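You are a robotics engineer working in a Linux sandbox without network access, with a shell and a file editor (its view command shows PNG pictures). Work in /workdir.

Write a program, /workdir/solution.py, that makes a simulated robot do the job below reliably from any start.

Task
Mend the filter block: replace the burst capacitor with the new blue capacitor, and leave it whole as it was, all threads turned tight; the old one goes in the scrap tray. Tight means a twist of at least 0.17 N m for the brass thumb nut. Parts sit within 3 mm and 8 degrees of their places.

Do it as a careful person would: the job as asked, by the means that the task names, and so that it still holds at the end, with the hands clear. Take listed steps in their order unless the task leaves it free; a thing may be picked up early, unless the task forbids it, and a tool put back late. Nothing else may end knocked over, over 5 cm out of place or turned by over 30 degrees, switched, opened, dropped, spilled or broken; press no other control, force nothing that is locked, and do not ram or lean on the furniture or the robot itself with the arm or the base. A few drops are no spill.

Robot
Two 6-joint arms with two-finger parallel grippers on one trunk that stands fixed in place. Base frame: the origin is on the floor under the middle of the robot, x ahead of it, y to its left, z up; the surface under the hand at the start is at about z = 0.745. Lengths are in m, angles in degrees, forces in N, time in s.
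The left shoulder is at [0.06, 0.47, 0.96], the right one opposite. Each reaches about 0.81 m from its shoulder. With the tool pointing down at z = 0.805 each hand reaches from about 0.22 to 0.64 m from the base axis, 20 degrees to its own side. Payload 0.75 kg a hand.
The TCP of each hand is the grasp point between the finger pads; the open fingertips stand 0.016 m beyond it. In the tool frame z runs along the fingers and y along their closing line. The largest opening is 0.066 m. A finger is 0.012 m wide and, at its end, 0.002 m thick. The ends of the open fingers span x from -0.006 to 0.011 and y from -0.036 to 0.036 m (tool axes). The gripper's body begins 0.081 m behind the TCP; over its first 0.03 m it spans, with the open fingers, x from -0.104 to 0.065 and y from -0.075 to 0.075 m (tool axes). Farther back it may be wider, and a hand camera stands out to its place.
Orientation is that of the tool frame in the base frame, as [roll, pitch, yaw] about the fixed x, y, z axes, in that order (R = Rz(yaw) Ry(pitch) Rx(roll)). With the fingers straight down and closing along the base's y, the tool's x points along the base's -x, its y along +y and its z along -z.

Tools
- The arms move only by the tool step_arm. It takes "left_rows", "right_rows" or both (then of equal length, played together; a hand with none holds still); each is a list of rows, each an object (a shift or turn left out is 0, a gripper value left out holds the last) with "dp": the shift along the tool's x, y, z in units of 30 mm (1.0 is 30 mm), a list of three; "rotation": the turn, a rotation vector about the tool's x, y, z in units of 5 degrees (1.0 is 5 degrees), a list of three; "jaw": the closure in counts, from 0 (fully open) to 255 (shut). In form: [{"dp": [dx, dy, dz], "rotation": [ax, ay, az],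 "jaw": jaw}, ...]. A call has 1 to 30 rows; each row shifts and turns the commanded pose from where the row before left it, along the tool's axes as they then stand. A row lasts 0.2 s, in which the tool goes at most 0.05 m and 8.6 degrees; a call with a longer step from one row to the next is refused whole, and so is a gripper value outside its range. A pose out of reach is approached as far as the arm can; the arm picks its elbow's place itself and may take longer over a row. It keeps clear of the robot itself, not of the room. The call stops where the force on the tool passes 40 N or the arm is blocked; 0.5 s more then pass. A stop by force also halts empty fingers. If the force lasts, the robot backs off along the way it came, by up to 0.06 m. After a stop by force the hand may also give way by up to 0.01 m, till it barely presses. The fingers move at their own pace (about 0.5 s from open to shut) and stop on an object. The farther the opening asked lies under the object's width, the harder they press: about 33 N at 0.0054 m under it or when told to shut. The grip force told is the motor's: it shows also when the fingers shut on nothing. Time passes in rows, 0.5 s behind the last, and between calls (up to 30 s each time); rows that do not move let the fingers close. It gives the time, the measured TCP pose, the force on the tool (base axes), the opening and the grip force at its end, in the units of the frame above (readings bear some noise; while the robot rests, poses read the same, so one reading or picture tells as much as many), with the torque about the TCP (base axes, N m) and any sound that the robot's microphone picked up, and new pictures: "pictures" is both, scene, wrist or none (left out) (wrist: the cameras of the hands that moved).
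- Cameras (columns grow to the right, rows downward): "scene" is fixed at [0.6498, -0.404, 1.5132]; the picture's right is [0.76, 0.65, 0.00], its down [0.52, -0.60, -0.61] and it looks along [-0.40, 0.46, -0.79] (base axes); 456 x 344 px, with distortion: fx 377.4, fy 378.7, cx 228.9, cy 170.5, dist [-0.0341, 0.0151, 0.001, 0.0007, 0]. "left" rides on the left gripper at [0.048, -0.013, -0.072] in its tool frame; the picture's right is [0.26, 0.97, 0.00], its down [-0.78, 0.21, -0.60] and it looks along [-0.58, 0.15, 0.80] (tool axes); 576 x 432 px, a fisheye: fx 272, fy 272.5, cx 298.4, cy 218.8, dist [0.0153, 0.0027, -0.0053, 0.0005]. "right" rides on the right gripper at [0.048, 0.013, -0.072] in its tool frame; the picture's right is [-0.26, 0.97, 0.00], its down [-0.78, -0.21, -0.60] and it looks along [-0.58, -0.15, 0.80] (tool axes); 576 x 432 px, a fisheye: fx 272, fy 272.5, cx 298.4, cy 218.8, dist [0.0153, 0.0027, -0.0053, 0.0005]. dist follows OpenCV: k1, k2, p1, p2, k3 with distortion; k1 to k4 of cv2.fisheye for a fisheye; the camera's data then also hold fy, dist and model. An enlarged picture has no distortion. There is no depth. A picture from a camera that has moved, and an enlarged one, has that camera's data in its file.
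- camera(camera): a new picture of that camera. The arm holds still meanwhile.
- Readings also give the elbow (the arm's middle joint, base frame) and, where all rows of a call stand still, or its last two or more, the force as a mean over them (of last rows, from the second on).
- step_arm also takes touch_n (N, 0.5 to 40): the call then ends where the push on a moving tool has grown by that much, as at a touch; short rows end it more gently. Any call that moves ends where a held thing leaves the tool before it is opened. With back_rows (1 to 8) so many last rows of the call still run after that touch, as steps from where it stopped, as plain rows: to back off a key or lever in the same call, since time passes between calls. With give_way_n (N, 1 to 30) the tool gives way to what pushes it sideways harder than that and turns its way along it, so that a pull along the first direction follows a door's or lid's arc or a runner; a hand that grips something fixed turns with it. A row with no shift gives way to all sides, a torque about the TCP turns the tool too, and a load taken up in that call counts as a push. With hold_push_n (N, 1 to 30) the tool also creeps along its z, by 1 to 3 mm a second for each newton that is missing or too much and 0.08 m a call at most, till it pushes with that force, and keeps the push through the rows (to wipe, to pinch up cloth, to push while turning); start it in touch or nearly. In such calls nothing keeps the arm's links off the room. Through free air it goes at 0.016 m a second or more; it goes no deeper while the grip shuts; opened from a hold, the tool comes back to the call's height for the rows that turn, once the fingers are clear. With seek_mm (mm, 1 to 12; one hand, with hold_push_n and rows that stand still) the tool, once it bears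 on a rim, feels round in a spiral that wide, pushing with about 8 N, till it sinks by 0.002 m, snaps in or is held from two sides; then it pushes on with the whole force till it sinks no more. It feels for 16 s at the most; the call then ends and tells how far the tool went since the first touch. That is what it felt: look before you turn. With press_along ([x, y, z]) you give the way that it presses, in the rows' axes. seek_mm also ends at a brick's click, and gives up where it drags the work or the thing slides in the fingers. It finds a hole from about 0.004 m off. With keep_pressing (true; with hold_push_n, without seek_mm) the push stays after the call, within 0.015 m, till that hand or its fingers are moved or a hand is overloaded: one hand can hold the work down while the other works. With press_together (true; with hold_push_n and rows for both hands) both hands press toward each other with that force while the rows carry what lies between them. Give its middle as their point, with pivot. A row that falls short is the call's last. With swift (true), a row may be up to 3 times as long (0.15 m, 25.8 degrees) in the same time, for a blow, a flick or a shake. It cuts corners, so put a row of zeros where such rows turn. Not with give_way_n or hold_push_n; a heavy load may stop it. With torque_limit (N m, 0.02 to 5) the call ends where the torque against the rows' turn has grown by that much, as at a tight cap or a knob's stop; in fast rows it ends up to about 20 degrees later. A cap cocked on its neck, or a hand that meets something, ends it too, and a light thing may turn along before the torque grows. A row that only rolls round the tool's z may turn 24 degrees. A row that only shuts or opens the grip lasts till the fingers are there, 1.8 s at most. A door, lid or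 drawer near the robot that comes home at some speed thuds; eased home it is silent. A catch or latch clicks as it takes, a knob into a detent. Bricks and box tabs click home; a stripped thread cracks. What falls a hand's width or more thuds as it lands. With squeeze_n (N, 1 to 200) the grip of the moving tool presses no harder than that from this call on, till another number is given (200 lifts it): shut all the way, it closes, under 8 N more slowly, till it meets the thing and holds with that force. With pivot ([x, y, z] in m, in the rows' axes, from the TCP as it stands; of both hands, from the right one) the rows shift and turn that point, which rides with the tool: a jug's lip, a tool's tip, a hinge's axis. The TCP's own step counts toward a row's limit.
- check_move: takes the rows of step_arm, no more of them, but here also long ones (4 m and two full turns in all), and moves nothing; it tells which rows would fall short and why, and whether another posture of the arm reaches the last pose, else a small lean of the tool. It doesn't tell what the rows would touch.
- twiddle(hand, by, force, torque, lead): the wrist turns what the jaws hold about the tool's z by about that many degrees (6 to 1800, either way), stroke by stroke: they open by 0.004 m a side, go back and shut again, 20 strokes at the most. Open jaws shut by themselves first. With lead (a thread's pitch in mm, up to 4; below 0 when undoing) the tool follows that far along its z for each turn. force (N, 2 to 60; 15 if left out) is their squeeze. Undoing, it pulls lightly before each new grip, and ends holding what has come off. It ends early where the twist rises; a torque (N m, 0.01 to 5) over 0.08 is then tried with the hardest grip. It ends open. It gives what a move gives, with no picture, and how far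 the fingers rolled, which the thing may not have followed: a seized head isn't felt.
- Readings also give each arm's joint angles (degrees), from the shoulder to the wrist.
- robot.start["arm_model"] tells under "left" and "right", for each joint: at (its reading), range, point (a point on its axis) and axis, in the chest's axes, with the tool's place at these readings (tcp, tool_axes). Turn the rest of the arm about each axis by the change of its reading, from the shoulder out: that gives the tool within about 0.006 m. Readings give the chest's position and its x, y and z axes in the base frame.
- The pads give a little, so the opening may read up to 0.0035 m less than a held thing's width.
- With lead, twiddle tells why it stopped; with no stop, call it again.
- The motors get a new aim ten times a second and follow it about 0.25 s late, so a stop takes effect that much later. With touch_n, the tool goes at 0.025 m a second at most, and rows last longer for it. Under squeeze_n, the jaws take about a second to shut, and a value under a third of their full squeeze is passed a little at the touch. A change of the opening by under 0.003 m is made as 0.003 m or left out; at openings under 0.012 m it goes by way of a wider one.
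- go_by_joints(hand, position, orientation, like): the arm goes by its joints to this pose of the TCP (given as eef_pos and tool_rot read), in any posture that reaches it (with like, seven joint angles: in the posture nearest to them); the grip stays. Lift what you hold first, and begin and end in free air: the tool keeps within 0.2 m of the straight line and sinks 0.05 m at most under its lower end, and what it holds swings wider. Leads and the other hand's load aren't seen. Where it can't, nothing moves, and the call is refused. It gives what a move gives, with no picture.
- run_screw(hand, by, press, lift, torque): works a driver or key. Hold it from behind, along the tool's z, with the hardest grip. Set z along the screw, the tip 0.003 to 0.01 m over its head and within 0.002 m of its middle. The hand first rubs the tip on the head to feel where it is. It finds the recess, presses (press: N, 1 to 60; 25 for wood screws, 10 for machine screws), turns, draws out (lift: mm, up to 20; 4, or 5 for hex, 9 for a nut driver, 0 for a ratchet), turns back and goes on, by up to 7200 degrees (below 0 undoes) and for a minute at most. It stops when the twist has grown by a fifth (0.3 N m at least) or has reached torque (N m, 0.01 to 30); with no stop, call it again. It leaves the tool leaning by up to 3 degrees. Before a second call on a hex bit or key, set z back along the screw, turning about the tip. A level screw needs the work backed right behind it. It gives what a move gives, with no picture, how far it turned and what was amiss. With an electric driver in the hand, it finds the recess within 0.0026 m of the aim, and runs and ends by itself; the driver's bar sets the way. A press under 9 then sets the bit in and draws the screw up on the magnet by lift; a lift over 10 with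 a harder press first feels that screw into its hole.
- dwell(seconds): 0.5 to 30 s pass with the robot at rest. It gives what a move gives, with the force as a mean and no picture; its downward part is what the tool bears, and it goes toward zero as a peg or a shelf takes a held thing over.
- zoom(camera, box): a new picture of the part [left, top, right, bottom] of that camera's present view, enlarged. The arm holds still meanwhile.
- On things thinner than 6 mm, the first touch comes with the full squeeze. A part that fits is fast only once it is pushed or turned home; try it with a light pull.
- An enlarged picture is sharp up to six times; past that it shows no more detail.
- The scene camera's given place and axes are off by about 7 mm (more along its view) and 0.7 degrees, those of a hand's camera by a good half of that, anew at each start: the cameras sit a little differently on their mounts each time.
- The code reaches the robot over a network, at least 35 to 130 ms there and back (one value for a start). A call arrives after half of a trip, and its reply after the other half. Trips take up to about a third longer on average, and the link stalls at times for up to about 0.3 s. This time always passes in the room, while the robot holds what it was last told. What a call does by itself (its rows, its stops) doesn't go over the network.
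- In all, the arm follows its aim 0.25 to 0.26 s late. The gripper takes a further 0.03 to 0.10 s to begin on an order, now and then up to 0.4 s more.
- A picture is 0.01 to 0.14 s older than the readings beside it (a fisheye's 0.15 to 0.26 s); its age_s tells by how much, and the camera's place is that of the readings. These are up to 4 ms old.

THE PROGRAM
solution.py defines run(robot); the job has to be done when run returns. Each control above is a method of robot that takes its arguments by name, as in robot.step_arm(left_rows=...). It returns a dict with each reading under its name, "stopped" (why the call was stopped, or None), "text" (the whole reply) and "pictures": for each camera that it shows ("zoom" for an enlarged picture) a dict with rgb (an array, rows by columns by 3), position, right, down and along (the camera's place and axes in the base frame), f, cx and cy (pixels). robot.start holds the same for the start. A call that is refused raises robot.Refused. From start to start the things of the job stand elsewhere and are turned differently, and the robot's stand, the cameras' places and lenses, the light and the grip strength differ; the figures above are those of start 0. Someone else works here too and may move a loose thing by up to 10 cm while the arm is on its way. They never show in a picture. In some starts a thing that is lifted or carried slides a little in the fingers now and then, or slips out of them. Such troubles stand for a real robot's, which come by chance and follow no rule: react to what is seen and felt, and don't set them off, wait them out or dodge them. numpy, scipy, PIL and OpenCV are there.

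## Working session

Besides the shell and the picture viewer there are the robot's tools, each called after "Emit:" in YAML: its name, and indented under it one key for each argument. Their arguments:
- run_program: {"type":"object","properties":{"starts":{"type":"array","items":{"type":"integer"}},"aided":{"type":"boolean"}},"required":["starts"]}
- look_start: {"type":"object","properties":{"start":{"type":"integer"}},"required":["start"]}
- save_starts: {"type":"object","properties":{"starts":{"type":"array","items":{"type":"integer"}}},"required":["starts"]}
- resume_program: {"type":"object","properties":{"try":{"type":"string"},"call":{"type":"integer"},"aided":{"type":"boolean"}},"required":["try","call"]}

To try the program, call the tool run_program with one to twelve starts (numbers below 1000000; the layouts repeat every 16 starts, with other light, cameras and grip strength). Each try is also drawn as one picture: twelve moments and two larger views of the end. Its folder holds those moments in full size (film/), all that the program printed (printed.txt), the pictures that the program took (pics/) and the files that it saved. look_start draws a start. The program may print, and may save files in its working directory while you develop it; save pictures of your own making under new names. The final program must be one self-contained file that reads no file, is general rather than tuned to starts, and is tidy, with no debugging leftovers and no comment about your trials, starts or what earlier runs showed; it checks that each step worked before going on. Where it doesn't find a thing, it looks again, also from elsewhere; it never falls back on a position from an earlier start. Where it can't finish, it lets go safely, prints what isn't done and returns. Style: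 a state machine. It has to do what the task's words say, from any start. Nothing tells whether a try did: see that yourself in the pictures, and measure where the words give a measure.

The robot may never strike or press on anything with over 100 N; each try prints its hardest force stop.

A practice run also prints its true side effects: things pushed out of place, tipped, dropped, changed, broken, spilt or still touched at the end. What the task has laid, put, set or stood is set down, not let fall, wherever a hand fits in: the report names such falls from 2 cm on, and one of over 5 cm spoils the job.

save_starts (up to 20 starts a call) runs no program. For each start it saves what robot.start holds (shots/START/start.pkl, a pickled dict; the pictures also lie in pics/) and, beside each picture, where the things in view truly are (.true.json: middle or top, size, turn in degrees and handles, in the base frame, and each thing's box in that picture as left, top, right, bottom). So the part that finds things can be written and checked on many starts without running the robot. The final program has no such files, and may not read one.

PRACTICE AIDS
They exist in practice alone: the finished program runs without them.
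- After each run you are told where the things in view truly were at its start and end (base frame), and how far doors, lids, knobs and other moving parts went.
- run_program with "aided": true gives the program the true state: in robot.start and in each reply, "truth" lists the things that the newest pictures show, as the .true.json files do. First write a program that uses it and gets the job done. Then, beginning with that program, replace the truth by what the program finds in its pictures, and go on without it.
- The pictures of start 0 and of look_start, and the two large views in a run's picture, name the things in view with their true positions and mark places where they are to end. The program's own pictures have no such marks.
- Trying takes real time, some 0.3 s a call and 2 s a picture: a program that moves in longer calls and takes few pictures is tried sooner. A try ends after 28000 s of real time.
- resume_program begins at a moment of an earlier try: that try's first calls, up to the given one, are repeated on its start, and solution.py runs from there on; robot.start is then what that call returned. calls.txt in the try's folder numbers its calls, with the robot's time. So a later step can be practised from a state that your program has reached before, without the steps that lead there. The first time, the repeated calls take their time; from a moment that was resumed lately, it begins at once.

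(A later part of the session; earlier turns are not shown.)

```bash
cd /workdir; cat src/50_bench.py
```

```text
# ---------------------------------------------------------------- finding and handling parts

SAFE_Z = 52.0                   # the TCP travels at this height, or higher with the cover
AREA = (-200, 220, -380, 380)   # where loose parts are looked for
VIEWS = [downward((x, y, 130)) for x in (-30, 70) for y in (0, -115, 115, -230, 230)]


class Bench:
    """What is known of the things on the board, and the ways of handling them."""

    def __init__(self, robot):
        self.link = Link(robot)
        self.arms = [Arm(self.link, 'left'), Arm(self.link, 'right')]
        self.nuts = [Nut('left nut', shift(y=STUD_Y)), Nut('right nut', shift(y=-STUD_Y))]
        self.cover = Cover('cover', SAME)
        self.fitted = [Capacitor('capacitor', None, shift(0, y, SLOT_Z)) for y in SLOTS]
        self.new = Capacitor('new capacitor', 'blue')
        self.tray = Tray('scrap tray')
        self.parts = [*self.nuts, self.cover, *self.fitted, self.new, self.tray]
        self.bad_spots = []

    def solids(self, but=None):
        return [solid.moved(part.place) for part in self.parts if part is not but and part.pose is not None
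                for solid in part.solids]

    def load(self, arm):
        return next((part for part in self.parts if part.arm is arm), None)

    # seeing

    def landmarks(self):
        """The model of the block, with the capacitors that are known to be in its clips."""
        solids, cover = self.solids() + STUDS, self.cover.pose if self.cover.seated else None
        fitted = [(part.pose, self.model(part, part.pose)) for part in (*self.fitted, self.new)
                  if part.seated and part.colour == 'blue' and cover is None]

        def edges(eye):
            found = block_edges(eye, solids, cover)
            for at, model in fitted:
                more = model(apply(inv(at), eye))
                found = found + more[(abs(more.points[:, 0]) < 13) | (more.points[:, 2] > 6)].moved(at)
            return found
        return edges

    def model(self, part, at):
        """The edges of a part at about this pose, less those behind other parts."""
        solids = [solid.moved(inv(at)) for solid in self.solids(part)]
        return lambda eye: part.edges(eye).unhidden(eye, solids)

    def look(self, arm, needed=False):
        """Take a picture and, if the block is in it, put the arm's readings right by it."""
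        picture, known = arm.picture(), bool(arm.sightings)
        for slack in [(4, 4, 3, 0.6, 0.6, 1)] * known + [(15, 15, 10, 4, 4, 4)] * (needed or not known):
            fit = search(picture, self.landmarks(), SAME, slack, 2.5 * slack[0], pivot=picture.tool[:3, 3])
            picture.spread = fit.spread[:3].max() if fit.share > 0.6 else math.inf
            if picture.spread < 4:
                arm.correct(picture, fit.pose)
                return picture
        if needed:
            raise Trouble(f'the {arm.name} camera cannot make out the block')
        return picture

    def resting(self, part, at):
        """The level pose in which a part would lie at this place."""
        solids = [*GROUND, *FIXTURES, *([CLIPS, *self.solids(part)] if part.small else [])]
        height = max(solid.top_at(at[:3, 3]) for solid in solids if solid not in STUDS)
        return shift(*at[:2, 3], height + part.rest) @ spin(heading(at))

    def guesses(self, part, picture):
        """Poses in which a part may be lying, the likeliest first, and whether it has tumbled there."""
        if part.pose is not None:
            yield self.resting(part, part.pose), False
            yield part.pose, bool(part.tumbles)
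        taken = [picture.pixels(other.place[:3, 3]) for other in self.parts
                 if type(other) is type(part) and other is not part and not other.lost]
        spots = sorted((spot for surface in (BOARD_Z, PLATE_Z, TABLE_Z, 0.0, -17.0) for spot in likely_poses(
            picture, part.patches, AREA, surface + part.rest + part.patch_z, part.yaws)), key=lambda spot: -spot[0])
        places = []
        for score, at in spots:
            at = at @ shift(z=-part.patch_z)
            pixel = picture.pixels(at[:3, 3])
            free = all(norm(pixel - other) > 0.07 * picture.focal[0] for other in taken)
            if score > 0.12 and free and abs(self.resting(part, at)[2, 3] - at[2, 3]) < 7:
                yield from ((at @ spin(twist), False) for twist in part.twists)
                if all(norm(pixel - picture.pixels(other[:3, 3])) > 0.07 * picture.focal[0] for other in places):
                    places.append(at)
        yield from ((at @ tumble, True) for at in places[:3] for tumble in part.tumbles)

    def recognise(self, part, picture):
        """Note where a part that lies about is, if it is in the picture."""
        best, found = 0.58, None
        for at, tumbled in self.guesses(part, picture):
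            slack = (10, 10, 10, *part.sway) if tumbled else (6, 6, min(1 + picture.spread, 4), *part.play)
            fit = search(picture, self.model(part, at), at, slack, 8, pivot=part.middle)
            if fit.share - 0.08 * tumbled > best:
                best, found = fit.share - 0.08 * tumbled, fit.pose
            if best > 0.78:
                break
        if found is not None:
            part.lay(found)
        return found is not None

    def nearest(self, tool):
        return min(self.arms, key=lambda arm: arm.span(tool))

    def survey(self, view):
        """A picture by the hand that is nearest to a pose, from there."""
        arm = self.nearest(view)
        self.travel(arm, arm.eased(view), OPEN if self.load(arm) is None else None)
        return self.look(arm)

    def find(self, part):
        """Look for a part from one place after another, the likeliest first; gives the picture with it."""
        near = SAME if part.pose is None else part.pose
        for view in sorted(VIEWS, key=lambda view: distance(view @ shift(-10), near)):
            if self.nearest(view).span(view) < EASY_SPAN + 80:
                picture = self.survey(view)
                if self.recognise(part, picture):
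                    return picture
        raise Trouble(f'the {part.name} is nowhere to be seen')

    def regard(self, part):
        """See how a part sits in the fingers."""
        arm, held = part.arm, part.held
        self.check_grip(part)
        edges = part.edges(apply(inv(held), arm.mount[:3, 3]))
        picture = arm.picture(apply(part.place, edges.points[norm(edges.points, axis=1) < 45] * 1.2))
        fit = search(picture, lambda eye: part.edges(apply(inv(held), eye)).moved(held), picture.tool,
                     (4, 0.7, 3, 1, 5, 1), 6, 0.65, pivot=part.pinch[1], reaches=(30, 18, 10, 6, 6))
        if fit.share > 0.42:
            part.held = inv(picture.tool) @ fit.pose @ held
        return fit.share > 0.42

    # choosing

    def obstacles(self, part):
        return [*FIXTURES, *self.solids(part), *self.bad_spots]

    def strain(self, arm, tool, part, solids):
        """How awkward a tool pose is; infinite if it cannot be had."""
        span, roll = max(arm.span(tool), arm.span(shift(z=part.lift) @ tool)), abs(arm.roll_joint(tool))
        if span > MAX_SPAN or roll > MAX_ROLL:
            return math.inf
        points = apply(tool, hand_points(part.opening))
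        room = min(solid.clearance(points).min() for solid in (*GROUND, *solids))
        return lean(tool) / 4 + max(0.0, span - 580) / 4 + roll / 100 + max(0.0, 4 - room) ** 3

    def best_goal(self, arm, part, held, goals):
        """The least strain with which a part, held so, gets to one of the goals, and that goal."""
        solids, best = self.obstacles(part), (math.inf, None)
        for goal in sorted(goals, key=lambda goal: lean(goal @ inv(held))):
            tool = goal @ inv(held)
            if lean(tool) / 4 >= best[0]:
                break
            best = min(best, (self.strain(arm, tool, part, solids), goal), key=lambda pair: pair[0])
        return best

    def plan(self, part, goals):
        """The arm and the tool pose with which to take a part to one of the goals, with its pose in
        the tool; None if no arm can."""
        solids, grips = self.obstacles(part), part.grips()
        off_middle = [norm(apply(grip, part.pinch[1]) - part.pinch[0]) for grip in grips]
        options = [(self.strain(arm, at @ grip, part, solids) + off_middle[k] / 2, arm, at, k)
                   for arm in self.arms for at in part.alike(part.pose) for k, grip in enumerate(grips)]
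        least, best, onward = 60.0, None, {}
        for strain, arm, at, k in sorted(options, key=lambda option: option[0]):
            if strain >= least:
                break
            if (arm, k) not in onward:
                onward[arm, k] = self.best_goal(arm, part, inv(grips[k]), goals)[0]
            if strain + onward[arm, k] < least:
                least, best = strain + onward[arm, k], (arm, at @ grips[k], inv(grips[k]))
        return best

    def free_spots(self, part, arms, kept=()):
        """Goals at the best free place on the board that these arms can reach."""
        solids, body = [*self.obstacles(part), *kept], part.solids[0]
        foot = np.vstack([*level_grid(-1, 1, -1, 1, 0, 0.25)]) * body.high + body.low[2] * UP + 4 * UP
        places = np.vstack([*level_grid(*BOARD, BOARD_Z + part.rest, 5)])
        costs = norm(places[:, :2] - part.place[:2, 3], axis=1) / 40
        for arm in arms:
            spans = norm(places + (0, 0, 215) - arm.points[1] - arm.error[:3], axis=1)
            costs = costs + np.maximum(spans - 565, 0) / 3
        options = []
        for yaw in (0, 90, -90):
            points = places[:, None] + apply(spin(yaw), foot)
            room = np.min([solid.clearance(points).min(1) for solid in solids], axis=0)
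            margin = np.minimum(points[..., :2] - BOARD[::2], BOARD[1::2] - points[..., :2]).min((1, 2))
            total = costs + (np.maximum(35 - room, 0) / 9) ** 2 + (np.maximum(12 - margin, 0) / 7) ** 2 + abs(yaw) / 90
            total[(room < 8) | (margin < part.margin)] = math.inf
            options.append((total.min(), shift(*places[total.argmin()]) @ spin(yaw)))
        cost, spot = min(options, key=lambda option: option[0])
        return part.alike(spot) if cost < 45 else []

    # moving

    def travel(self, arm, target, jaw=None):
        """Take a hand to a pose, over everything on the board and with the other hand out of the way."""
        for other in self.arms:
            if other is not arm and distance(other.pose, other.home) > 40:
                self.cross(other, other.home)
        self.cross(arm, target, jaw)

    def cross(self, arm, target, jaw=None):
        load = self.load(arm)
        height, step = SAFE_Z + 12 * (load is self.cover), 30.0 if load is None else 18.0
        arm.recall(target)
        way = difference(target, arm.pose)
        if norm(way[:2]) > 12 or norm(way[3:]) > 15:
            for end in (arm.pose, target):
                if end[2, 3] < height - 5:
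                    arm.go(arm.eased(shift(z=height - end[2, 3]) @ end), step)
        arm.go(arm.eased(target, MAX_SPAN), step, jaw=jaw, rest=2)
        if load is not None:
            self.check_grip(load)

    def check_grip(self, part):
        if part.arm.gap < part.width - 6:
            part.lose()
            raise Trouble(f'the {part.name} is not in the fingers')

    def pick(self, part, goals):
        """Take hold of a part and lift it, so that it can go to one of the goals; False if no arm can."""
        for _ in range(5):
            if part.lost:
                self.find(part)
            plan = self.plan(part, goals)
            if plan is None:
                return False
            arm, tool, held = plan
            tool = self.close_in(arm, part, inv(part.pose) @ tool)
            if tool is not None:
                break
        else:
            raise Trouble(f'the {part.name} does not stay in sight')
        self.enclose(arm, part, tool, 20)
        off = (inv(arm.pose) @ tool)[:3, 3]
        self.take(arm, part, FULL_GRIP)
        part.arm, part.held = arm, shift(off[0], 0, off[2]) @ held
        self.lift(part)
        return True

    def close_in(self, arm, part, grip):
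        """Bring the open fingers just over a part.  Gives the tool pose for the grip, or None if the
        part is not quite where it was thought."""
        expected = part.pose
        for height in (48, 24):
            self.travel(arm, arm.eased(part.pose @ grip @ shift(z=-height), MAX_SPAN), part.opening)
            picture = self.look(arm, part.seated)
            if not part.seated and not self.recognise(part, picture):
                part.lose()
                return None
            miss = difference(part.pose, expected)
            if norm(miss[:3]) > 9 or norm(miss[3:]) > 10:
                return None
        return part.pose @ grip

    def enclose(self, arm, part, tool, height):
        """Bring the open fingers round a part, from this height along their own direction."""
        arm.settle(tool @ shift(z=-height), 1.1, 4.0, 3)
        for _ in range(3):
            if (inv(arm.pose) @ tool)[2, 3] < 1.5:
                break
            arm.move(tool, 3, touch_n=8, rest=1)
        if (inv(arm.pose) @ tool)[2, 3] > 4:
            if not part.seated:
                self.bad_spots += [Solid((0, y - 2, TIP), (8, y + 2, TIP + 8), frame=arm.pose) for y in (-arm.gap / 2, arm.gap / 2)]
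            raise Trouble(f'the fingers met something beside the {part.name}')
        arm.settle(tool, 1.6, 2.2, 4)

    def take(self, arm, part, force):
        if not part.width - 3 < arm.grip(0, force) < part.width + 4:
            if part in self.nuts or not part.seated:
                part.lose()
            raise Trouble(f'the fingers did not close on the {part.name}')

    def lift(self, part):
        arm, start = part.arm, part.arm.pose[2, 3]
        for _ in range(3):
            left = start + part.lift - arm.pose[2, 3]
            if left < 3 or arm.rise(left + 4, 2.5):
                break
        if arm.pose[2, 3] < start + part.lift / 2:
            arm.slacken(1)
            part.arm = None
            raise Trouble(f'the {part.name} does not come away')
        part.seated = False
        self.check_grip(part)

    def hold(self, part, goals):
        """Get a part into a hand that can take it to one of the goals; gives the best of them."""
        for _ in range(3):
            if part.arm is not None or self.pick(part, goals):
                goal = self.best_goal(part.arm, part, part.held, goals)[1]
                if goal is not None:
                    return goal
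            spots = self.free_spots(part, self.arms)
            if part.arm is None and not self.pick(part, spots):
                break
            self.set_down(part, self.best_goal(part.arm, part, part.held, spots)[1])
        self.bad_spots.clear()
        raise Trouble(f'neither hand can take the {part.name} where it has to go')

    def release(self, part):
        arm = part.arm
        arm.grip(part.opening)
        part.lay(part.place)
        arm.go(arm.eased(arm.pose @ shift(z=-24), MAX_SPAN), 6)

    def set_down(self, part, goal):
        if goal is None:
            raise Trouble(f'there is no place for the {part.name}')
        arm = part.arm
        self.travel(arm, arm.eased(shift(z=26) @ goal @ inv(part.held), MAX_SPAN))
        self.look(arm)
        self.regard(part)
        tool = arm.eased(goal @ inv(part.held), MAX_SPAN)
        arm.settle(arm.eased(shift(z=14) @ tool, MAX_SPAN), 3.0, 6.0, 2)
        for force in (4, 7):
            stopped = arm.sink(arm.pose[2, 3] - tool[2, 3] + 20, touch_n=force)
            self.check_grip(part)
            if stopped and arm.pose[2, 3] - tool[2, 3] < 7:
                self.release(part)
                return part.lay(self.resting(part, part.pose))
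        self.bad_spots += [solid.moved(goal) for solid in part.solids]
        raise Trouble(f'the {part.name} did not come to rest where it should')

    def line_up(self, part, goal, height, within):
        """Bring a held part to this height over its goal."""
        arm, above = part.arm, shift(z=height) @ goal
        self.travel(arm, arm.eased(shift(z=8) @ above @ inv(part.held), MAX_SPAN))
        for _ in range(3):
            self.look(arm)
            if not self.regard(part):
                raise Trouble(f'the {part.name} cannot be made out in the fingers')
            miss = difference(above, part.place)
            if norm(miss[:2]) < 1.3 * within and abs(miss[2]) < 3 and norm(miss[3:]) < 2:
                return
            arm.settle(above @ inv(part.held), within)

    def insert(self, part, goals, height, catch, seek):
        """Lower a part from this height over one of the goals till it is past what it may catch on,
        catch above the goal, feeling for the way where it does.  Gives that goal."""
        goal = self.hold(part, goals)
        arm = part.arm
        for _ in range(3):
            self.line_up(part, goal, height, 0.8)
            arm.sink(height + 16, 1.5, touch_n=4)
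            for width in (None, seek):
                if part.place[2, 3] - goal[2, 3] > catch:
                    arm.press(5, width)
            self.check_grip(part)
            if self.regard(part) and part.place[2, 3] - goal[2, 3] <= catch:
                return goal
            arm.rise(goal[2, 3] + height + 4 - part.place[2, 3], 4)
        raise Trouble(f'the {part.name} does not go into its place')
```

```bash
cd /workdir; cat src/60_job.py; cat dev/mk.sh; cat dev/devtail.py; cat dev/faults.py
```

```text
# ---------------------------------------------------------------- the job

STROKE = 2 * MAX_ROLL
TIGHT, TIGHT_ENOUGH = 0.26, 0.21    # N m, over the 0.17 that is asked for; the second if the grip slips
TRIES = 6                           # for each state and part


class Job(Bench):
    """The states of the job.  Each gives the next one, and may be entered again after trouble."""

    def __init__(self, robot):
        super().__init__(robot)
        self.part = None                    # the one that is being worked on
        self.old = self.slot = self.interrupted = None
        self.scrapped = False

    def run(self):
        state, troubles = self.find_the_block, Counter()
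        while state is not None:
            try:
                state = state()
            except (Trouble, ValueError) as trouble:
                print(f'{state.__name__}: {trouble}')
                troubles[state, self.part] += 1
                self.interrupted = self.interrupted if state == self.recover else state
                state = self.recover if troubles[state, self.part] < TRIES else self.give_up

    # getting one's bearings

    def find_the_block(self):
        for picture in self.first_pictures():
            block = find_block(picture)
            if block is not None:
                self.link.origin = self.link.origin @ shift(*block[:2, 3]) @ spin(heading(block))
                self.arms = [Arm(self.link, arm.name) for arm in self.arms]
                return self.get_ready
        raise Trouble('the filter block is nowhere to be seen')

    def first_pictures(self):
        yield Picture(self.link.start['pictures']['scene'], self.link.origin)
        for arm in self.arms:
            self.cross(arm, arm.home)
        yield Picture(self.link.call('camera', camera='scene')['pictures']['scene'], self.link.origin)
        for arm, x in itertools.product(self.arms, (330, 430)):
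            self.travel(arm, arm.eased(downward((x, arm.side * 90, 190))))
            yield arm.picture()

    def get_ready(self):
        """Set both hand cameras right, and see that the new capacitor and the tray are there."""
        for arm, part in zip(self.arms, (self.new, self.tray)):
            for x, y, z in ((-30, 170, 110), (-10, 130, 90), (-60, 210, 130)):
                self.travel(arm, arm.eased(downward((x, arm.side * y, z))), OPEN)
                if not arm.calibrated:
                    arm.calibrate()
                picture = self.look(arm)
                if arm.calibrated and arm.sightings:
                    break
            else:
                raise Trouble(f'the {arm.name} camera cannot be set right')
            self.recognise(part, picture)
        for part in (self.tray, self.new):
            if part.lost:
                self.find(part)
        self.part = self.nuts[0]
        return self.undo_nut

    # working a nut on its stud

    def nut_grip(self, arm, nut, yaw):
        return arm.eased(nut.home @ shift(z=nut.height) @ spin(yaw) @ nut.grips()[0], MAX_SPAN)

    def reach_round(self, nut, sense):
        """Set the open fingers round the nut, wound back for a stroke in this sense; gives the arm."""
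        arm = self.nearest(nut.home @ nut.grips()[0])
        for height in (30, 16):
            self.travel(arm, arm.eased(shift(z=height) @ self.nut_grip(arm, nut, 0), MAX_SPAN), nut.opening)
            self.look(arm, True)
        arm.roll(arm.roll_left(-sense))
        self.enclose(arm, nut, self.nut_grip(arm, nut, heading(arm.pose) - 180), 14)
        return arm

    def regrip(self, arm, nut, sense, force):
        """Take a fresh hold of the nut, with the wrist wound back for a stroke in this sense."""
        if arm.gap < nut.opening - 5:
            arm.grip(nut.opening)
            arm.settle(self.nut_grip(arm, nut, heading(arm.pose) - 180), 2.0, 2.5, 2)
            if arm.roll(arm.roll_left(-sense), torque_limit=0.3):
                raise Trouble(f'the fingers met something beside the {nut.name}')
            arm.settle(self.nut_grip(arm, nut, heading(arm.pose) - 180), 1.3, 2.5, 2)
        self.take(arm, nut, force)

    def comes_off(self, arm, nut):
        """Pull lightly at the gripped nut, and keep it in the hand if its thread does not hold it."""
        start = arm.pose[2, 3]
        for force in (6, 9):
            arm.rise(start + nut.lift - arm.pose[2, 3], 2, touch_n=force)
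            if arm.pose[2, 3] > start + 8:
                nut.arm, nut.held, nut.seated, nut.cocked = arm, inv(nut.grips()[0]), False, False
                return True
        return False

    # opening the block

    def undo_nut(self):
        """The nut resists again at the end of its thread, so the strokes near there are slow."""
        nut = self.part
        arm = self.reach_round(nut, -1)
        for _ in range(12):
            self.regrip(arm, nut, -1, FULL_GRIP)
            start, rise = arm.joints[5], min(THREAD - nut.height, PITCH * STROKE / 360)
            last = (nut.turns + STROKE / 360) * PITCH > THREAD
            stopped = arm.roll(-STROKE, rise, 8 if last else 23.5, torque_limit=0.8 if nut.tight or nut.cocked else 0.15)
            nut.turns, nut.tight = nut.turns + abs(arm.joints[5] - start) / 360, False
            if (stopped or last) and self.comes_off(arm, nut):
                return self.seat_nut if self.new.seated else self.put_aside
        raise Trouble(f'the {nut.name} does not come off')

    def put_aside(self):
        """Lay a nut or the cover on the board; the nuts keep off the places that suit the cover."""
        part = self.part
        kept = [solid.moved(spot) for arm in self.arms if part is not self.cover
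                for spot in self.free_spots(self.cover, [arm]) for solid in self.cover.solids]
        spots = [spot for arm in ([part.arm] if part.arm else self.arms) for spot in self.free_spots(part, [arm], kept)]
        self.set_down(part, self.hold(part, spots))
        self.part = next((part for part in (*self.nuts, self.cover) if part.seated), None)
        if self.part is None:
            return self.inspect
        return self.put_aside if self.part is self.cover else self.undo_nut

    def inspect(self):
        """Tell the burst capacitor from the sound ones, and which way the red ends point."""
        for x, z in ((15, 55), (30, 70), (0, 80)):
            picture = self.survey(downward((x, 0, z)))
            blues = [np.nanmedian(colours(picture, 'blue', level_grid(-12, 12, y - 6, y + 6, SLOT_Z + 10, 1)))
                     for y in SLOTS]
            reds = [[np.nanmedian(colours(picture, 'red', level_grid(x - 1, x + 1, y - 6, y + 6, SLOT_Z + 10, 1)))
                     for x in (-18, 18)] for y in SLOTS]
            order = np.argsort(blues)
            forward = [reds[k][1] - reds[k][0] for k in order[1:]]
            if picture.spread < 2 and blues[order[1]] - blues[order[0]] > 0.2 and forward[0] * forward[1] > 0.04:
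                for part in self.fitted:
                    part.colour, part.pose = 'blue', part.home @ spin(180 * (forward[0] < 0))
                self.part = self.old = self.fitted[order[0]]
                self.old.name, self.old.colour, self.slot = 'burst capacitor', 'brown', self.old.pose
                return self.scrap_old
        raise Trouble('no burst capacitor can be made out')

    # the exchange

    def tray_goals(self):
        return [self.tray.pose @ shift(x, y, 11 + 19 * math.sin(math.radians(abs(tilt)))) @ spin(yaw) @ spin(tilt, Y)
                for tilt in range(-30, 31, 10) for yaw in range(0, 360, 30)
                for x, y in ((0, 0), (-13, -23), (-13, 23), (13, -23), (13, 23))]

    def tray_view(self):
        return downward(self.tray.pose[:3, 3] + (-10, 0, 150))

    def scrap_old(self):
        old, tray = self.old, self.tray
        for _ in range(3):
            self.hold(old, self.tray_goals())
            arm, expected = old.arm, tray.pose
            self.travel(arm, arm.eased(self.tray_view(), MAX_SPAN))
            if not self.recognise(tray, self.look(arm)):
                self.find(tray)
            elif distance(tray.pose, expected) < 15:
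                break
        self.set_down(old, self.hold(old, self.tray_goals()))
        return self.check_tray

    def check_tray(self):
        old, tray = self.old, self.tray
        picture = self.survey(self.tray_view())
        if not self.recognise(tray, picture):
            picture = self.find(tray)
        yellow = colours(picture, 'yellow', apply(tray.pose, level_grid(-38, 38, -48, 48, 11, 2)))
        if (yellow > np.nanmedian(yellow) + 0.08).sum() < 60:
            self.find(old)
            if (abs(apply(inv(tray.pose), old.pose[:3, 3])) > (45, 55, 20)).any():
                raise Trouble(f'the {old.name} is not in the {tray.name}')
        self.scrapped, self.part = True, self.new
        return self.seat_new

    def seat_new(self):
        new = self.new
        self.link.heard = ''
        goal = self.insert(new, new.alike(self.slot), 21, 11, 3)
        for force in (15, 24):
            if 'snap' not in self.link.heard:
                new.arm.press(force)
        if not (self.regard(new) or 'snap' in self.link.heard) or new.place[2, 3] > goal[2, 3] + 3.5:
            raise Trouble(f'the {new.name} does not snap into its clips')
        self.release(new)
        new.seat(self.slot)
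        self.part = self.cover
        return self.seat_cover

    # closing the block

    def seat_cover(self):
        cover = self.cover
        self.insert(cover, [cover.home], 24, 3, 5)
        cover.arm.press(4)
        self.release(cover)
        pictures = (self.survey(downward((x, 0, z))) for x, z in ((0, 80), (-25, 100), (20, 65)))
        if not any(picture.spread < 2 and self.recognise(cover, picture) for picture in pictures):
            cover.lose()
        if cover.lost or max(distance(cover.pose, cover.home), cover.pose[2, 3]) > 3:
            raise Trouble(f'the {cover.name} does not sit on the block')
        cover.seat(shift(*cover.pose[:2, 3]) @ spin(heading(cover.pose)))
        self.part = self.nuts[0]
        return self.seat_nut

    def seat_nut(self):
        nut = self.part
        self.insert(nut, nut.alike(nut.home @ shift(z=THREAD)), 13, 3.2, 3)
        self.release(nut)
        nut.seat(nut.home)
        nut.turns = THREAD / PITCH
        return self.tighten_nut

    def tighten_nut(self):
        """Run the nut down with a light grip that slips when it bears, then turn it tight with a hard one."""
        nut = self.part
        arm = self.reach_round(nut, 1)
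        while True:
            self.regrip(arm, nut, 1, LIGHT_GRIP)
            start, drop = arm.joints[5], min(nut.height, PITCH * STROKE / 360)
            bears = arm.roll(STROKE, -drop, torque_limit=0.1)
            nut.turns -= abs(arm.joints[5] - start) / 360
            if bears or nut.turns < -1.5:
                self.regrip(arm, nut, 1, FULL_GRIP)
                if arm.roll(90, 0, 3, torque_limit=TIGHT if nut.turns > -2.5 else TIGHT_ENOUGH):
                    break
                nut.turns -= 90 / 360
                if nut.turns < -4.5:
                    nut.turns = THREAD / PITCH if self.comes_off(arm, nut) else 0.0
                    raise Trouble(f'the {nut.name} does not get tight')
        if nut.turns > 1.5:
            nut.cocked = True
            raise Trouble(f'the {nut.name} binds before it is down')
        nut.tight = True
        arm.grip(nut.opening)
        arm.rise(30)
        self.part = next((nut for nut in self.nuts if not nut.tight), None)
        return self.finish if self.part is None else self.seat_nut

    # trouble and the end

    def back_off(self):
        """Note what has left the fingers, and get the hands up into free air."""
        self.link.call('dwell', seconds=1.0)
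        for arm in self.arms:
            if self.load(arm) is not None:
                with suppress(Trouble):
                    self.check_grip(self.load(arm))
            if arm.pose[2, 3] < SAFE_Z - 5:
                if self.load(arm) is None and arm.gap > 8:
                    arm.grip(min(arm.gap + 10, OPEN))
                arm.rise(SAFE_Z - arm.pose[2, 3], 5)

    def recover(self):
        """Take the job up again where things now stand."""
        self.back_off()
        part, closing = self.part, self.new.seated
        if part in self.nuts:
            if part.lost:
                self.find(part)
                if distance(part.pose, part.home) < 4:
                    part.seat(part.home)
            if part.seated:
                return self.tighten_nut if closing and not part.cocked else self.undo_nut
            return self.seat_nut if closing else self.put_aside
        if part is not None and part is self.old:
            return self.check_tray if part.lost else self.scrap_old
        return self.interrupted

    def give_up(self):
        """Lay down what is in the hands, and tell what is left to do."""
        with suppress(Trouble, ValueError):
            self.back_off()
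        for part in self.parts:
            with suppress(Trouble, ValueError):
                if part.arm is not None:
                    self.set_down(part, self.best_goal(part.arm, part, part.held, self.free_spots(part, [part.arm]))[1])
            with suppress(Trouble, ValueError):
                if part.arm is not None:
                    part.arm.sink(part.place[2, 3] - TABLE_Z + 10, touch_n=7)
                    self.release(part)
        for done, task in ((self.scrapped, 'the burst capacitor is not in the scrap tray'),
                           (self.new.seated, 'the new capacitor is not in its clips'),
                           (self.cover.seated, 'the cover is not on the block'),
                           *((nut.tight, f'the {nut.name} is not tight') for nut in self.nuts)):
            if not done:
                print(f'Not done: {task}')
        return self.finish

    def finish(self):
        for arm in self.arms:
            with suppress(Trouble, ValueError):
                self.cross(arm, arm.home)


def run(robot):
    Job(robot).run()
#!/bin/bash
cat /workdir/src/[0-9]*.py /workdir/dev/devtail.py - > /workdir/solution.py

# ================= dev only
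import pickle as _pk, time as _tm, sys as _sys, types as _ty, traceback as _tb, builtins as _bi
np.set_printoptions(precision=2, suppress=True, linewidth=200)
LOG = []; FITS = []; PICS = []; BASE = 0; _OUT = open('trace.txt', 'w')
def note(*a): _bi.print(*a, file=_OUT, flush=True)
def print(*a): _bi.print(*a); note('>>', *a)
_call = Link.call
def _logged(self, name, **k):
    o = _call(self, name, **k); LOG.append((name, '', k, o))
    h = 'left' if 'left_rows' in k else 'right' if 'right_rows' in k else None
    if h and JOB:
        a = [a for a in JOB[0].arms if a.name == h][0]; P = a.pose
        opts = {n: v for n, v in k.items() if 'rows' not in n}
        snd = [l for l in o['text'].split('\n') if any(w in l.lower() for w in ('sound', 'heard', 'click', 'thud', 'crack', 'micro'))]
        note(f"  #{BASE + len(LOG)} t={o['time']:.0f} {h[0]} {_sys._getframe(2).f_code.co_name}/{_who()} n={len(k[h + '_rows'])} {' '.join(f'{n[:5]}={v}' for n, v in opts.items() if n != 'press_along')} p={P[:3,3].round(1)} tilt={np.degrees(P[:2,2]).round(1)} j={a.joints[5]:.0f} sp={a.span(P):.0f} F={o[h+'_ft_force']} tw={a.twist:.2f} gap={a.gap:.1f} {str(o['stopped'] or '')[-60:] if 'hold' in str(opts) else str(o['stopped'] or '')[:17]} {o.get('heard', '')}")
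    return o
def _who():
    f = _sys._getframe(2)
    while f and not isinstance(f.f_locals.get('self'), Bench): f = f.f_back
    return f.f_code.co_name if f else ''
Link.call = _logged
JOB = []
_init = Fit.__init__
def _fit(self, picture, *a, **k):
    _init(self, picture, *a, **k)
    self.n = len(LOG) - 1
    if hasattr(self, 'edges'): FITS.append((len(LOG) - 1, _who(), picture.project(apply(inv(picture.camera) @ self.pose, self.edges.points)).astype(np.float32), self.good, self.share, self.spread))
Fit.__init__ = _fit
def _best():
    c = [f for f in FITS if f[0] == len(LOG) - 1 and f[1] == _sys._getframe(1).f_code.co_name[1:]]
    return f'share {max(f[4] for f in c):.2f} of {len(c)}' if c else 'no fit'
ORG = [None]
def _rel(o):
    for x in o.get('truth', []):
        if x['name'] == 'filter block' and 'centre' in x: ORG[0] = 1000 * np.array(x['centre']) - [28, 0, -25]
    return JOB[0].link.origin[:3, 3] if ORG[0] is None else ORG[0]
def _list(o, words):
    org = _rel(o)
    return ' '.join(f"<{x['name'][:7]} {(1000 * np.array(x['centre']) - org).round().astype(int).tolist()} {x.get('yaw')} {x.get('tilt')}>" for x in o.get('truth', []) if any(w in x['name'] for w in words.split(',')) and 'centre' in x and not ('blue' in x['name'] and abs(abs(1000 * x['centre'][1] - org[1]) - 38) < 2 and abs(x['centre'][2] - .797) < .0015))
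def truth(word):
    for n, t, k, o in LOG[::-1]:
        if o.get('pictures'): return _list(o, word)
def _word(p): return {'Nut': 'nut', 'Cover': 'cover', 'Tray': 'tray'}.get(type(p).__name__, 'burst' if 'burst' in p.name else 'blue cap')
import io as _io
CASES = []
class _Slim(_pk.Pickler):
    def persistent_id(s, o):
        if isinstance(o, np.ndarray) and o.size > 20000: return o.shape
        if JOB and o is JOB[0].link.robot: return 'robot'
def _case(kind, *args):
    _mod(); f = _io.BytesIO(); _Slim(f).dump((JOB[0], args)); CASES.append((kind, len(LOG), f.getvalue()))
_l0 = Bench.look
def _look(self, arm, *a):
    _case('look', arm, *a); p = _l0(self, arm, *a); PICS.append((len(LOG) - 1, p.camera, p.tool, p.gap)); note(f'    look #{BASE + len(LOG)} {_best()} spread {p.spread:.2f} err {arm.error}'); return p
Bench.look = _look
_r0 = Bench.recognise
def _recognise(self, part, picture):
    _case('recognise', part, picture.camera, picture.tool, picture.gap, picture.spread); ok = _r0(self, part, picture); note(f'    recognise {part.name} {ok} {_best()}', '' if part.pose is None else f'{part.pose[:3,3]} yaw {heading(part.pose):.0f} lean {lean(part.pose):.1f}', truth(_word(part))); return ok
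Bench.recognise = _recognise
_g0 = Bench.regard
def _regard(self, part):
    _case('regard', part); b = part.held; ok = _g0(self, part); PICS.append((len(LOG) - 1, part.arm.pose @ part.arm.mount, part.arm.pose, part.arm.gap))
    note(f'    regard #{BASE + len(LOG)} {part.name} {ok} {_best()} held {part.held[:3,3]} change {difference(part.held, b)} place {part.place[:3,3]}', truth(_word(part))); return ok
Bench.regard = _regard
def _mod():
    if getattr(_sys.modules.get(__name__), 'Job', None) is Job: return
    m = _ty.ModuleType(__name__); m.__dict__.update(globals()); _sys.modules[__name__] = m
def snap(name):
    _mod(); job = JOB[0]; link = job.link
    r, link.robot = link.robot, None
    try: _pk.dump(job, open(f'snap_{BASE + len(LOG)}.pkl', 'wb'))
    finally: link.robot = r
    note(f'== {name} at call {BASE + len(LOG)}')
def restore(robot, run, base):
    global BASE
    import glob
    BASE = base; _mod()
    job = _pk.load(open(sorted(glob.glob(f'/workdir/runs/{run}*/snap_{base}.pkl'), key=len)[0], 'rb'))
    job.link.robot = robot; JOB[:] = [job]; job.link.readings = robot.start if "left_eef_pos" in robot.start else job.link.readings
    return job
def dump():
    _pk.dump(CASES, open('cases.pkl', 'wb'))
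    _pk.dump(LOG, open('log.pkl', 'wb')); _pk.dump(FITS, open('fits.pkl', 'wb')); _pk.dump(PICS, open('pics.pkl', 'wb'))
def _wrap_state(name):
    f = getattr(Job, name)
    def g(self): snap(name); return f(self)
    g.__name__ = name; setattr(Job, name, g)
for _n in ('get_ready undo_nut put_aside inspect scrap_old check_tray seat_new seat_cover seat_nut tighten_nut recover give_up finish').split():
    if hasattr(Job, _n): _wrap_state(_n)
def run(robot):
    t = _tm.time()
    try:
        JOB[:] = [Job(robot)]; JOB[0].run()
    except Exception:
        note(_tb.format_exc()); raise
    finally:
        dump(); note('real', _tm.time() - t, 'cpu', _tm.process_time())
def tr(word): return _list(JOB[0].link.call('camera', camera='scene'), word)
def resume(robot, run, base, f):
    J = restore(robot, run, base)
    try: f(J)
    except Exception: note(_tb.format_exc())
    finally: dump()
import os as _os, re as _re
_START = int(_re.search(r'start(\d+)', _os.getcwd())[1]) if 'start' in _os.getcwd() else -1
_play = Arm.play; _COUNT = Counter()
def _faulty(self, path, jaw=None, rest=0, **o):
    J = JOB[0]; part = J.load(self); f = _sys._getframe(3)
    if part is not None and f.f_code.co_name == 'cross':
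        key = part.name.split()[0] + ('2' if J.new.seated else '')
        n = _COUNT[key]; _COUNT[key] += 1
        for k, m, frac in FAULTS.get(_START, ()):
            if k == key and m == n:
                _play(self, path[:max(1, int(len(path) * frac))], rest=1)
                note(f'>> FAULT drop {part.name} {m} at {part.place[:3, 3].round()}')
                self.grip(min(part.width + 14, 66)); self.step([{'dp': [0, 0, 0]}] * 3); self.grip(0); note('    landed', tr(_word(part)))
                return 'the held thing left the tool'
    return _play(self, path, jaw, rest, **o)
Arm.play = _faulty
```

```bash
cd /workdir; cat dev/cases.py; echo -----; cat dev/t31.py; echo -----; cat dev/t32.py; echo ----; cat dev/core.py; echo ----; cat dev/ed.py; echo ---; cat dev/sum.py; cat dev/show.py; diff <(cat dev/src_v3/50_bench.py) src/50_bench.py | head -5; ls runs | tail -30
```

```text
exec(open('/workdir/dev/core.py').read())
import io,time
class U(pickle.Unpickler):
    def find_class(s,mod,name):
        return globals()[name] if name in globals() and isinstance(globals()[name],type) and not mod.startswith(('numpy','scipy')) else super().find_class(mod,name)
    def persistent_load(s,p): return None if p=='robot' else np.zeros(p,np.float32)
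def word(p): return {'Nut':'nut','Cover':'cover','Tray':'tray'}.get(type(p).__name__,'burst' if 'burst' in p.name else 'blue cap')
def cases(run,kind='recognise'):
    L=load(run); org=None
    for l in L:
        for x in l[3].get('truth',[]):
            if x['name']=='filter block' and 'centre' in x and org is None: org=1000*np.array(x['centre'])-[28,0,-25]
    for k,n,b in load(run,'cases.pkl'):
        if k!=kind: continue
        J,args=U(io.BytesIO(b)).load()
        if kind=='recognise':
            part,cam,tool,gap,spread=args
            i=max(i for i in range(n) if L[i][3].get('pictures')); o=L[i][3]
            p=Picture(list(o['pictures'].values())[0],J.link.origin); p.camera,p.tool,p.gap,p.spread=cam,tool,gap,spread
            for x in o.get('truth',[]):
                if x['name']=='filter block' and 'centre' in x: org=1000*np.array(x['centre'])-[28,0,-25]
            T=[(1000*np.array(x['centre'])-org,x.get('yaw'),x.get('tilt')) for x in o.get('truth',[]) if word(part) in x['name'] and 'centre' in x]
            T=[t for t in T if not any(q is not part and type(q) is type(part) and q.pose is not None and norm(apply(q.place,(0,0,5.5*isinstance(q,Nut)))-t[0])<8 for q in J.parts)]
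            yield i+1,J,part,p,T
def crop(p,at,r=60,size=300,im=None):
    im=p.rgb.astype(np.uint8) if im is None else im
    c=p.pixels(at); s=r*p.focal[0]/norm(at-p.camera[:3,3]); k=size/2/s
    M=np.array([[k,0,size/2-k*c[0]],[0,k,size/2-k*c[1]]]); return cv2.warpAffine(im,M,(size,size),flags=cv2.INTER_CUBIC),M
-----
exec(open('/workdir/dev/cases.py').read())
from multiprocessing import Pool
import os
exec(os.environ.get('X',''))
last=[]; _s=search
def search(*a,**k):
    f=_s(*a,**k); last.append(f); return f
def one(a):
    s,name,after,step=a; out=[]; seen=set(); ims=[]
    for n,J,part,p,T in cases(f'039_start{s}'):
        key=tuple((p.camera[:3,3]/15).round())
        if not part.name.startswith(name) or n<=after or key in seen: continue
        seen.add(key)
        for q in J.parts:
            if q.lost and q.pose is not None: q.pose=J.resting(q,q.pose)
        if part.pose is not None and os.environ.get('FRESH'): part.pose=J.resting(part,shift(20,20)@part.pose)
        vis=bool(T) and not np.isnan(colours(p,'red',T[0][0]+np.array([[8,8,0],[-8,8,0],[8,-8,0],[-8,-8,0.]]))).any()
        last.clear(); t=time.time(); ok=J.recognise(part,p); t=time.time()-t
        if not ok and not vis: continue
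        if not ok: out.append(f'#{n} MISS {max([f.share for f in last]+[0]):.2f}'); f=max(last,key=lambda f:f.share) if last else None; bad=True
        else:
            f=[f for f in last if norm(f.pose[:3,3]-part.pose[:3,3])<1e-6][0]
            c=apply(part.pose,(0,0,-18) if name=='cover' else part.middle); e=c-T[0][0] if T else c
            tilt=np.degrees(np.arcsin(part.pose[2,0])) if isinstance(part,Capacitor) else lean(part.pose)
            bad=norm(e)>6
            out.append(f'#{n} {f.share:.2f} e{norm(e[:2]):.0f},{e[2]:.0f} t{tilt:.0f}'+(' BAD' if bad else ''))
        if bad and vis and f is not None:
            im,M=crop(p,T[0][0],100 if name=='cover' else 45,260)
            if hasattr(f,'edges'):
                uv=p.pixels(apply(f.pose,f.edges.points))@M[:,:2].T+M[:,2]; dots(im,uv[f.good],(0,255,0)); dots(im,uv[~f.good],(255,0,255))
            cv2.putText(im,f'{s} {n}',(2,14),0,.5,(255,255,255)); ims.append(im)
    return f'{s} {name}: '+' | '.join(out),ims[:3]
A=[(66,'burst',0,1),(67,'burst',0,1),(68,'cover',250,1),(71,'new',190,1),(72,'cover',155,1),(74,'cover',112,1),(76,'left',0,1),(77,'right',380,1)]
if len(sys.argv)>1: A=[a for a in A if str(a[0]) in sys.argv[1:]]
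R=Pool(8).map(one,A)
for r in R: print(r[0])
I=sum((r[1] for r in R),[])
if I: sheet(I,6)
-----
exec(open('/workdir/dev/cases.py').read())
ims=[]
for s,name,calls in ((67,'burst',(159,164)),(66,'burst',(161,169)),(76,'left',(63,66))):
    for n,J,part,p,T in cases(f'039_start{s}'):
        if n in calls and part.name.startswith(name):
            im=p.rgb.astype(np.uint8).copy(); out=[]
            for k,(sc,at) in enumerate(likely_poses(p,part.patches,AREA,BOARD_Z+part.rest+part.patch_z,part.yaws,12)):
                u=p.pixels(at[:3,3]); cv2.putText(im,str(k),(int(u[0]),int(u[1])),0,.6,(0,255,0),2); out.append(f'{sc:.2f}'+('*' if norm(u-p.pixels(T[0][0]))<12 else ''))
            print(s,n,' '.join(out)); ims.append(im)
sheet(ims,3,cell=520)
----
import glob, pickle, sys
exec(''.join(open(f).read() for f in sorted(glob.glob('/workdir/src/[0-9]*.py'))))
np.set_printoptions(precision=2, suppress=True, linewidth=170)
def load(run,name='log.pkl'): return pickle.load(open(sorted(glob.glob(f'/workdir/runs/{run}*/{name}'),key=len)[0],'rb'))
def sheet(ims,cols,name='/tmp/m.png',cell=None):
    if cell: ims=[cv2.resize(i,(cell,int(i.shape[0]*cell/i.shape[1])),interpolation=cv2.INTER_AREA) for i in ims]
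    h=max(i.shape[0] for i in ims); w=max(i.shape[1] for i in ims); S=np.zeros((h*((len(ims)+cols-1)//cols),w*cols,3),np.uint8)
    for k,i in enumerate(ims): S[k//cols*h:k//cols*h+i.shape[0],k%cols*w:k%cols*w+i.shape[1]]=i
    cv2.imwrite(name,S[...,::-1])
def dots(im,pts,col,r=1):
    for u in pts: cv2.circle(im,tuple(int(v) for v in np.round(u).clip(-1e4,1e4)),r,col,-1)
def drawfit(p,f,im=None):
    im=p.rgb.astype(np.uint8).copy() if im is None else im
    if hasattr(f,'edges'):
        uv=p.pixels(apply(f.pose,f.edges.points)); dots(im,uv[f.good],(0,255,0)); dots(im,uv[~f.good],(255,0,255))
    return im
----
def sub(p,a,b,n=1):
    p=P_(p); s=open(p).read(); assert s.count(a)>=1,(p,a); open(p,'w').write(s.replace(a,b) if n==0 else s.replace(a,b,n))
def cut(p,a,b,new):
    p=P_(p); s=open(p).read(); i=s.index(a); j=s.index(b,i+1) if b else len(s); open(p,'w').write(s[:i]+new+s[j:])
def P_(p):
    import glob
    return glob.glob(f'/workdir/src/{p}*')[0] if '/' not in p else p
---
import sys,re,glob
for d in [d for a in sys.argv[1:] if a[0]!='-' for d in sorted(glob.glob(f'/workdir/runs/{a}*'),key=lambda s:(len(s),s))]:
    T=open(d+'/trace.txt').read().split('\n'); t=0; out=[]; ev=[]; last=''; fm=(0,'')
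    for l in T:
        l=re.sub(' +',' ',l.replace('np.float64','')).replace('[ ','[')
        m=re.match(r' #(\d+) t=(\d+) (\w) (\S+) ',l)
        if m:
            t=int(m[2]); F=eval(re.search(r'F=(\[.*?\])',l)[1]); f=sum(v*v for v in F)**.5
            if f>13 and 'press' not in l and 'seat_new' not in l: ev.append(f'F{f:.0f}@{m[1]}:{m[4].split("/")[1]}')
            if 'seek_' in l: ev.append(f'seek@{m[1]}({t-tp}s)')
            if 'stopped' in l and 'touch' not in l and 'torqu' not in l and 'seek' not in l: ev.append(f'STOP@{m[1]}')
            if re.search(r'thud|crack|clat|click',l): ev.append(f'SND@{m[1]}:{l.split()[-1]}')
            tp=t
        elif l.startswith('=='): w=l.split(); out.append(f'{"".join(x[0] for x in w[1].split("_"))}{w[-1]}')
        elif l.startswith('>>'): ev.append(f'\n   !! t={t} '+l[3:]+'\n  ')
        elif 'Error' in l or 'Trouble' in l: ev.append('\n   EXC '+l)
        elif 'recognise' in l and 'False' in l: ev.append('lost:'+l.split(' False')[0].split()[-1])
        elif 'regard' in l and 'False' in l: ev.append('unseen:'+l.split()[1])
        elif l.startswith('real'): last=f'real {float(l.split()[1]):.0f} cpu {float(l.split()[3]):.0f}'
    print(d[14:],f't={t}',last,' '.join(out)); print('  ',' '.join(ev))
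import sys
exec(open('/workdir/dev/core.py').read())
d=sorted(glob.glob(f'/workdir/runs/{sys.argv[1]}*'),key=len)[0] if sys.argv[1]!='-' else sorted(glob.glob('/workdir/runs/*'))[-1]
base=int(sys.argv[2]); cols=int(sys.argv[3]); cell=int(sys.argv[4])
LOG=pickle.load(open(d+'/log.pkl','rb')); F=pickle.load(open(d+'/fits.pkl','rb')); ims=[]
for c in sys.argv[5:]:
    n=int(c.rstrip('n'))-base-1; im=list(LOG[n][3]['pictures'].values())[0]['rgb'].copy()
    if not c.endswith('n'):
        for who in {f[1] for f in F if f[0]==n}:
            f=max([f for f in F if f[0]==n and f[1]==who],key=lambda f:f[4])
            dots(im,f[2][f[3]],(0,255,0)); dots(im,f[2][~f[3]],(255,0,255))
    ims.append(im)
sheet(ims,cols,cell=cell)
70c70
<         """Poses in which a part may be lying, the likeliest first."""
---
>         """Poses in which a part may be lying, the likeliest first, and whether it has tumbled there."""
72,81c72,87
035_start30
035_start31
035_start33
035_start49
036_start49
037_start49
038_start18
038_start22
038_start23
038_start26
038_start57
038_start58
038_start59
038_start60
038_start61
038_start62
038_start63
038_start65
039_start18
039_start66
039_start67
039_start68
039_start69
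039_start71
039_start72
039_start73
039_start74
039_start75
039_start76
039_start77
```

```bash
cd /workdir; grep -H -A1 "FAULT" runs/039*/trace.txt | cut -c1-260; ls runs/039_start66 runs/039_start66/pics | head -40; grep -n "FAULTS =" -A6 runs/039_start66/*.py 2>/dev/null | head -20; tail -5 solution.py
```

```text
runs/039_start66/trace.txt:>> FAULT drop burst capacitor 0 at [-0. -1. 24.]
runs/039_start66/trace.txt-  #151 t=309 r grip/cross n=1  p=[ 2.1 -2.5 34.9] tilt=[0.6 7.5] j=53 sp=577 F=[-0.3, -0.3, -0.8] tw=0.04 gap=34.6  
--
runs/039_start67/trace.txt:>> FAULT drop burst capacitor 1 at [  5. -88.  60.]
runs/039_start67/trace.txt-  #150 t=292 l grip/cross n=1  p=[  5.2 -87.7  69.1] tilt=[ 12.3 -14.2] j=53 sp=553 F=[1.7, -1.4, 1.3] tw=-0.04 gap=34.4  
--
runs/039_start68/trace.txt:>> FAULT drop new capacitor 0 at [-14. 237.  10.]
runs/039_start68/trace.txt-  #181 t=340 l grip/cross n=1  p=[-12.1 235.6  20.9] tilt=[-5.6  3.2] j=6 sp=464 F=[0.4, 0.4, -1.6] tw=0.07 gap=34.7  
--
runs/039_start68/trace.txt:>> FAULT drop cover 2 at [ 3.  0. 33.]
runs/039_start68/trace.txt-  #239 t=422 r grip/cross n=1  p=[ 2.6  2.8 31.7] tilt=[0.3 0.2] j=-36 sp=589 F=[-1.4, -3.3, 0.9] tw=0.05 gap=66.0  
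--
runs/039_start69/trace.txt:>> FAULT drop new capacitor 1 at [-12.  56.  41.]
runs/039_start69/trace.txt-  #174 t=344 l grip/cross n=1  p=[-13.   55.1  49.7] tilt=[-0.1  0.8] j=-83 sp=426 F=[-1.5, 2.1, 0.5] tw=0.05 gap=34.7  
--
runs/039_start71/trace.txt:>> FAULT drop new capacitor 2 at [-0. -3. 10.]
runs/039_start71/trace.txt-  #170 t=344 l grip/cross n=1  p=[-2.8 -1.5 17.6] tilt=[-0.   0.1] j=-123 sp=582 F=[0.4, -0.3, 1.4] tw=0.03 gap=34.6  
--
runs/039_start72/trace.txt:>> FAULT drop cover 0 at [-0.  2. 64.]
runs/039_start72/trace.txt-  #136 t=308 l grip/cross n=1  p=[ 0.  -2.2 68.7] tilt=[-1.7  0.3] j=-35 sp=557 F=[2.2, -1.8, -1.5] tw=0.00 gap=66.0  
--
runs/039_start73/trace.txt:>> FAULT drop cover 1 at [-7. 50. 67.]
runs/039_start73/trace.txt-  #120 t=260 l grip/cross n=1  p=[-6.9 47.3 69.4] tilt=[ 0.3 -0.1] j=-59 sp=448 F=[3.3, -3.4, -0.5] tw=-0.01 gap=66.1  
--
runs/039_start74/trace.txt:>> FAULT drop cover 1 at [ -1. 158.  68.]
runs/039_start74/trace.txt-  #129 t=274 l grip/cross n=1  p=[ -0.2 156.4  69.4] tilt=[-0.1 -1. ] j=-9 sp=420 F=[3.3, -2.4, 0.0] tw=0.02 gap=66.0  
--
runs/039_start75/trace.txt:>> FAULT drop left nut 1 at [ 38. 228.  16.]
runs/039_start75/trace.txt-  #50 t=117 l grip/cross n=1  p=[ 37.3 228.8  34.3] tilt=[-0.3 -0.5] j=-6 sp=389 F=[0.5, 0.6, 1.0] tw=0.06 gap=37.2  
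--
runs/039_start75/trace.txt:>> FAULT drop cover 2 at [-47. 219.  33.]
runs/039_start75/trace.txt-  #134 t=290 l grip/cross n=1  p=[-46.7 217.2  32.3] tilt=[ 0.  -0.4] j=-57 sp=322 F=[0.5, 0.2, 1.0] tw=0.01 gap=66.0  
--
runs/039_start76/trace.txt:>> FAULT drop left nut 0 at [-2. 66. 32.]
runs/039_start76/trace.txt-  #57 t=118 l grip/cross n=1  p=[-1.6 65.7 52.9] tilt=[-0.1  1.1] j=160 sp=540 F=[0.2, 0.2, -1.0] tw=-0.04 gap=37.0  
--
runs/039_start77/trace.txt:>> FAULT drop right nut 0 at [   3. -145.   30.]
runs/039_start77/trace.txt-  #103 t=232 r grip/cross n=1  p=[   3.2 -145.7   49.6] tilt=[0.3 0.2] j=-17 sp=516 F=[4.0, 3.7, -0.5] tw=0.01 gap=37.0  
--
runs/039_start77/trace.txt:>> FAULT drop new capacitor 0 at [-79.   8.  43.]
runs/039_start77/trace.txt-  #192 t=396 l grip/cross n=1  p=[-77.    7.3  54.6] tilt=[0.4 0.2] j=42 sp=532 F=[-0.7, 1.1, -2.6] tw=0.06 gap=34.7  
--
runs/039_start77/trace.txt:>> FAULT drop right nut 2 at [  1. -63.  28.]
runs/039_start77/trace.txt-  #360 t=675 r grip/cross n=1  p=[  0.1 -63.5  44.1] tilt=[0.  0.1] j=-10 sp=573 F=[-1.5, -0.1, 1.3] tw=0.02 gap=36.7  
runs/039_start66:
calls.txt
cases.pkl
film
film.png
fits.pkl
log.pkl
pics
pics.pkl
printed.txt
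snap_0.pkl
snap_104.pkl
snap_113.pkl
snap_134.pkl
snap_137.pkl
snap_154.pkl
snap_156.pkl
snap_172.pkl
snap_173.pkl
snap_230.pkl
snap_233.pkl
snap_241.pkl
snap_242.pkl
snap_302.pkl
snap_305.pkl
snap_312.pkl
snap_313.pkl
snap_361.pkl
snap_364.pkl
snap_371.pkl
snap_372.pkl
snap_432.pkl
snap_435.pkl
snap_440.pkl
snap_441.pkl
snap_491.pkl
snap_494.pkl
snap_51.pkl
snap_60.pkl
snap_8.pkl
1705:FAULTS = {66: [('burst', 0, .5), ('cover2', 0, .5)], 67: [('burst', 1, .4), ('cover2', 1, .5)], 68: [('new', 0, .5), ('cover2', 2, 1)],
1706- 69: [('new', 1, .6), ('left2', 2, 1)], 71: [('new', 2, 1), ('right2', 1, .8)], 72: [('cover', 0, 1), ('burst', 2, 1)], 73: [('cover', 1, .3), ('new', 1, .8)],
1707- 74: [('cover', 1, .7), ('burst', 1, .15)], 75: [('cover', 2, .6), ('left', 1, .3)], 76: [('left', 0, 1), ('right', 1, .6), ('burst', 0, 1)], 77: [('right', 0, 1), ('new', 0, 1), ('right2', 2, 1)], 18: []}
    return _play(self, path, jaw, rest, **o)
Arm.play = _faulty
FAULTS = {66: [('burst', 0, .5), ('cover2', 0, .5)], 67: [('burst', 1, .4), ('cover2', 1, .5)], 68: [('new', 0, .5), ('cover2', 2, 1)],
 69: [('new', 1, .6), ('left2', 2, 1)], 71: [('new', 2, 1), ('right2', 1, .8)], 72: [('cover', 0, 1), ('burst', 2, 1)], 73: [('cover', 1, .3), ('new', 1, .8)],
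 74: [('cover', 1, .7), ('burst', 1, .15)], 75: [('cover', 2, .6), ('left', 1, .3)], 76: [('left', 0, 1), ('right', 1, .6), ('burst', 0, 1)], 77: [('right', 0, 1), ('new', 0, 1), ('right2', 2, 1)], 18: []}
```

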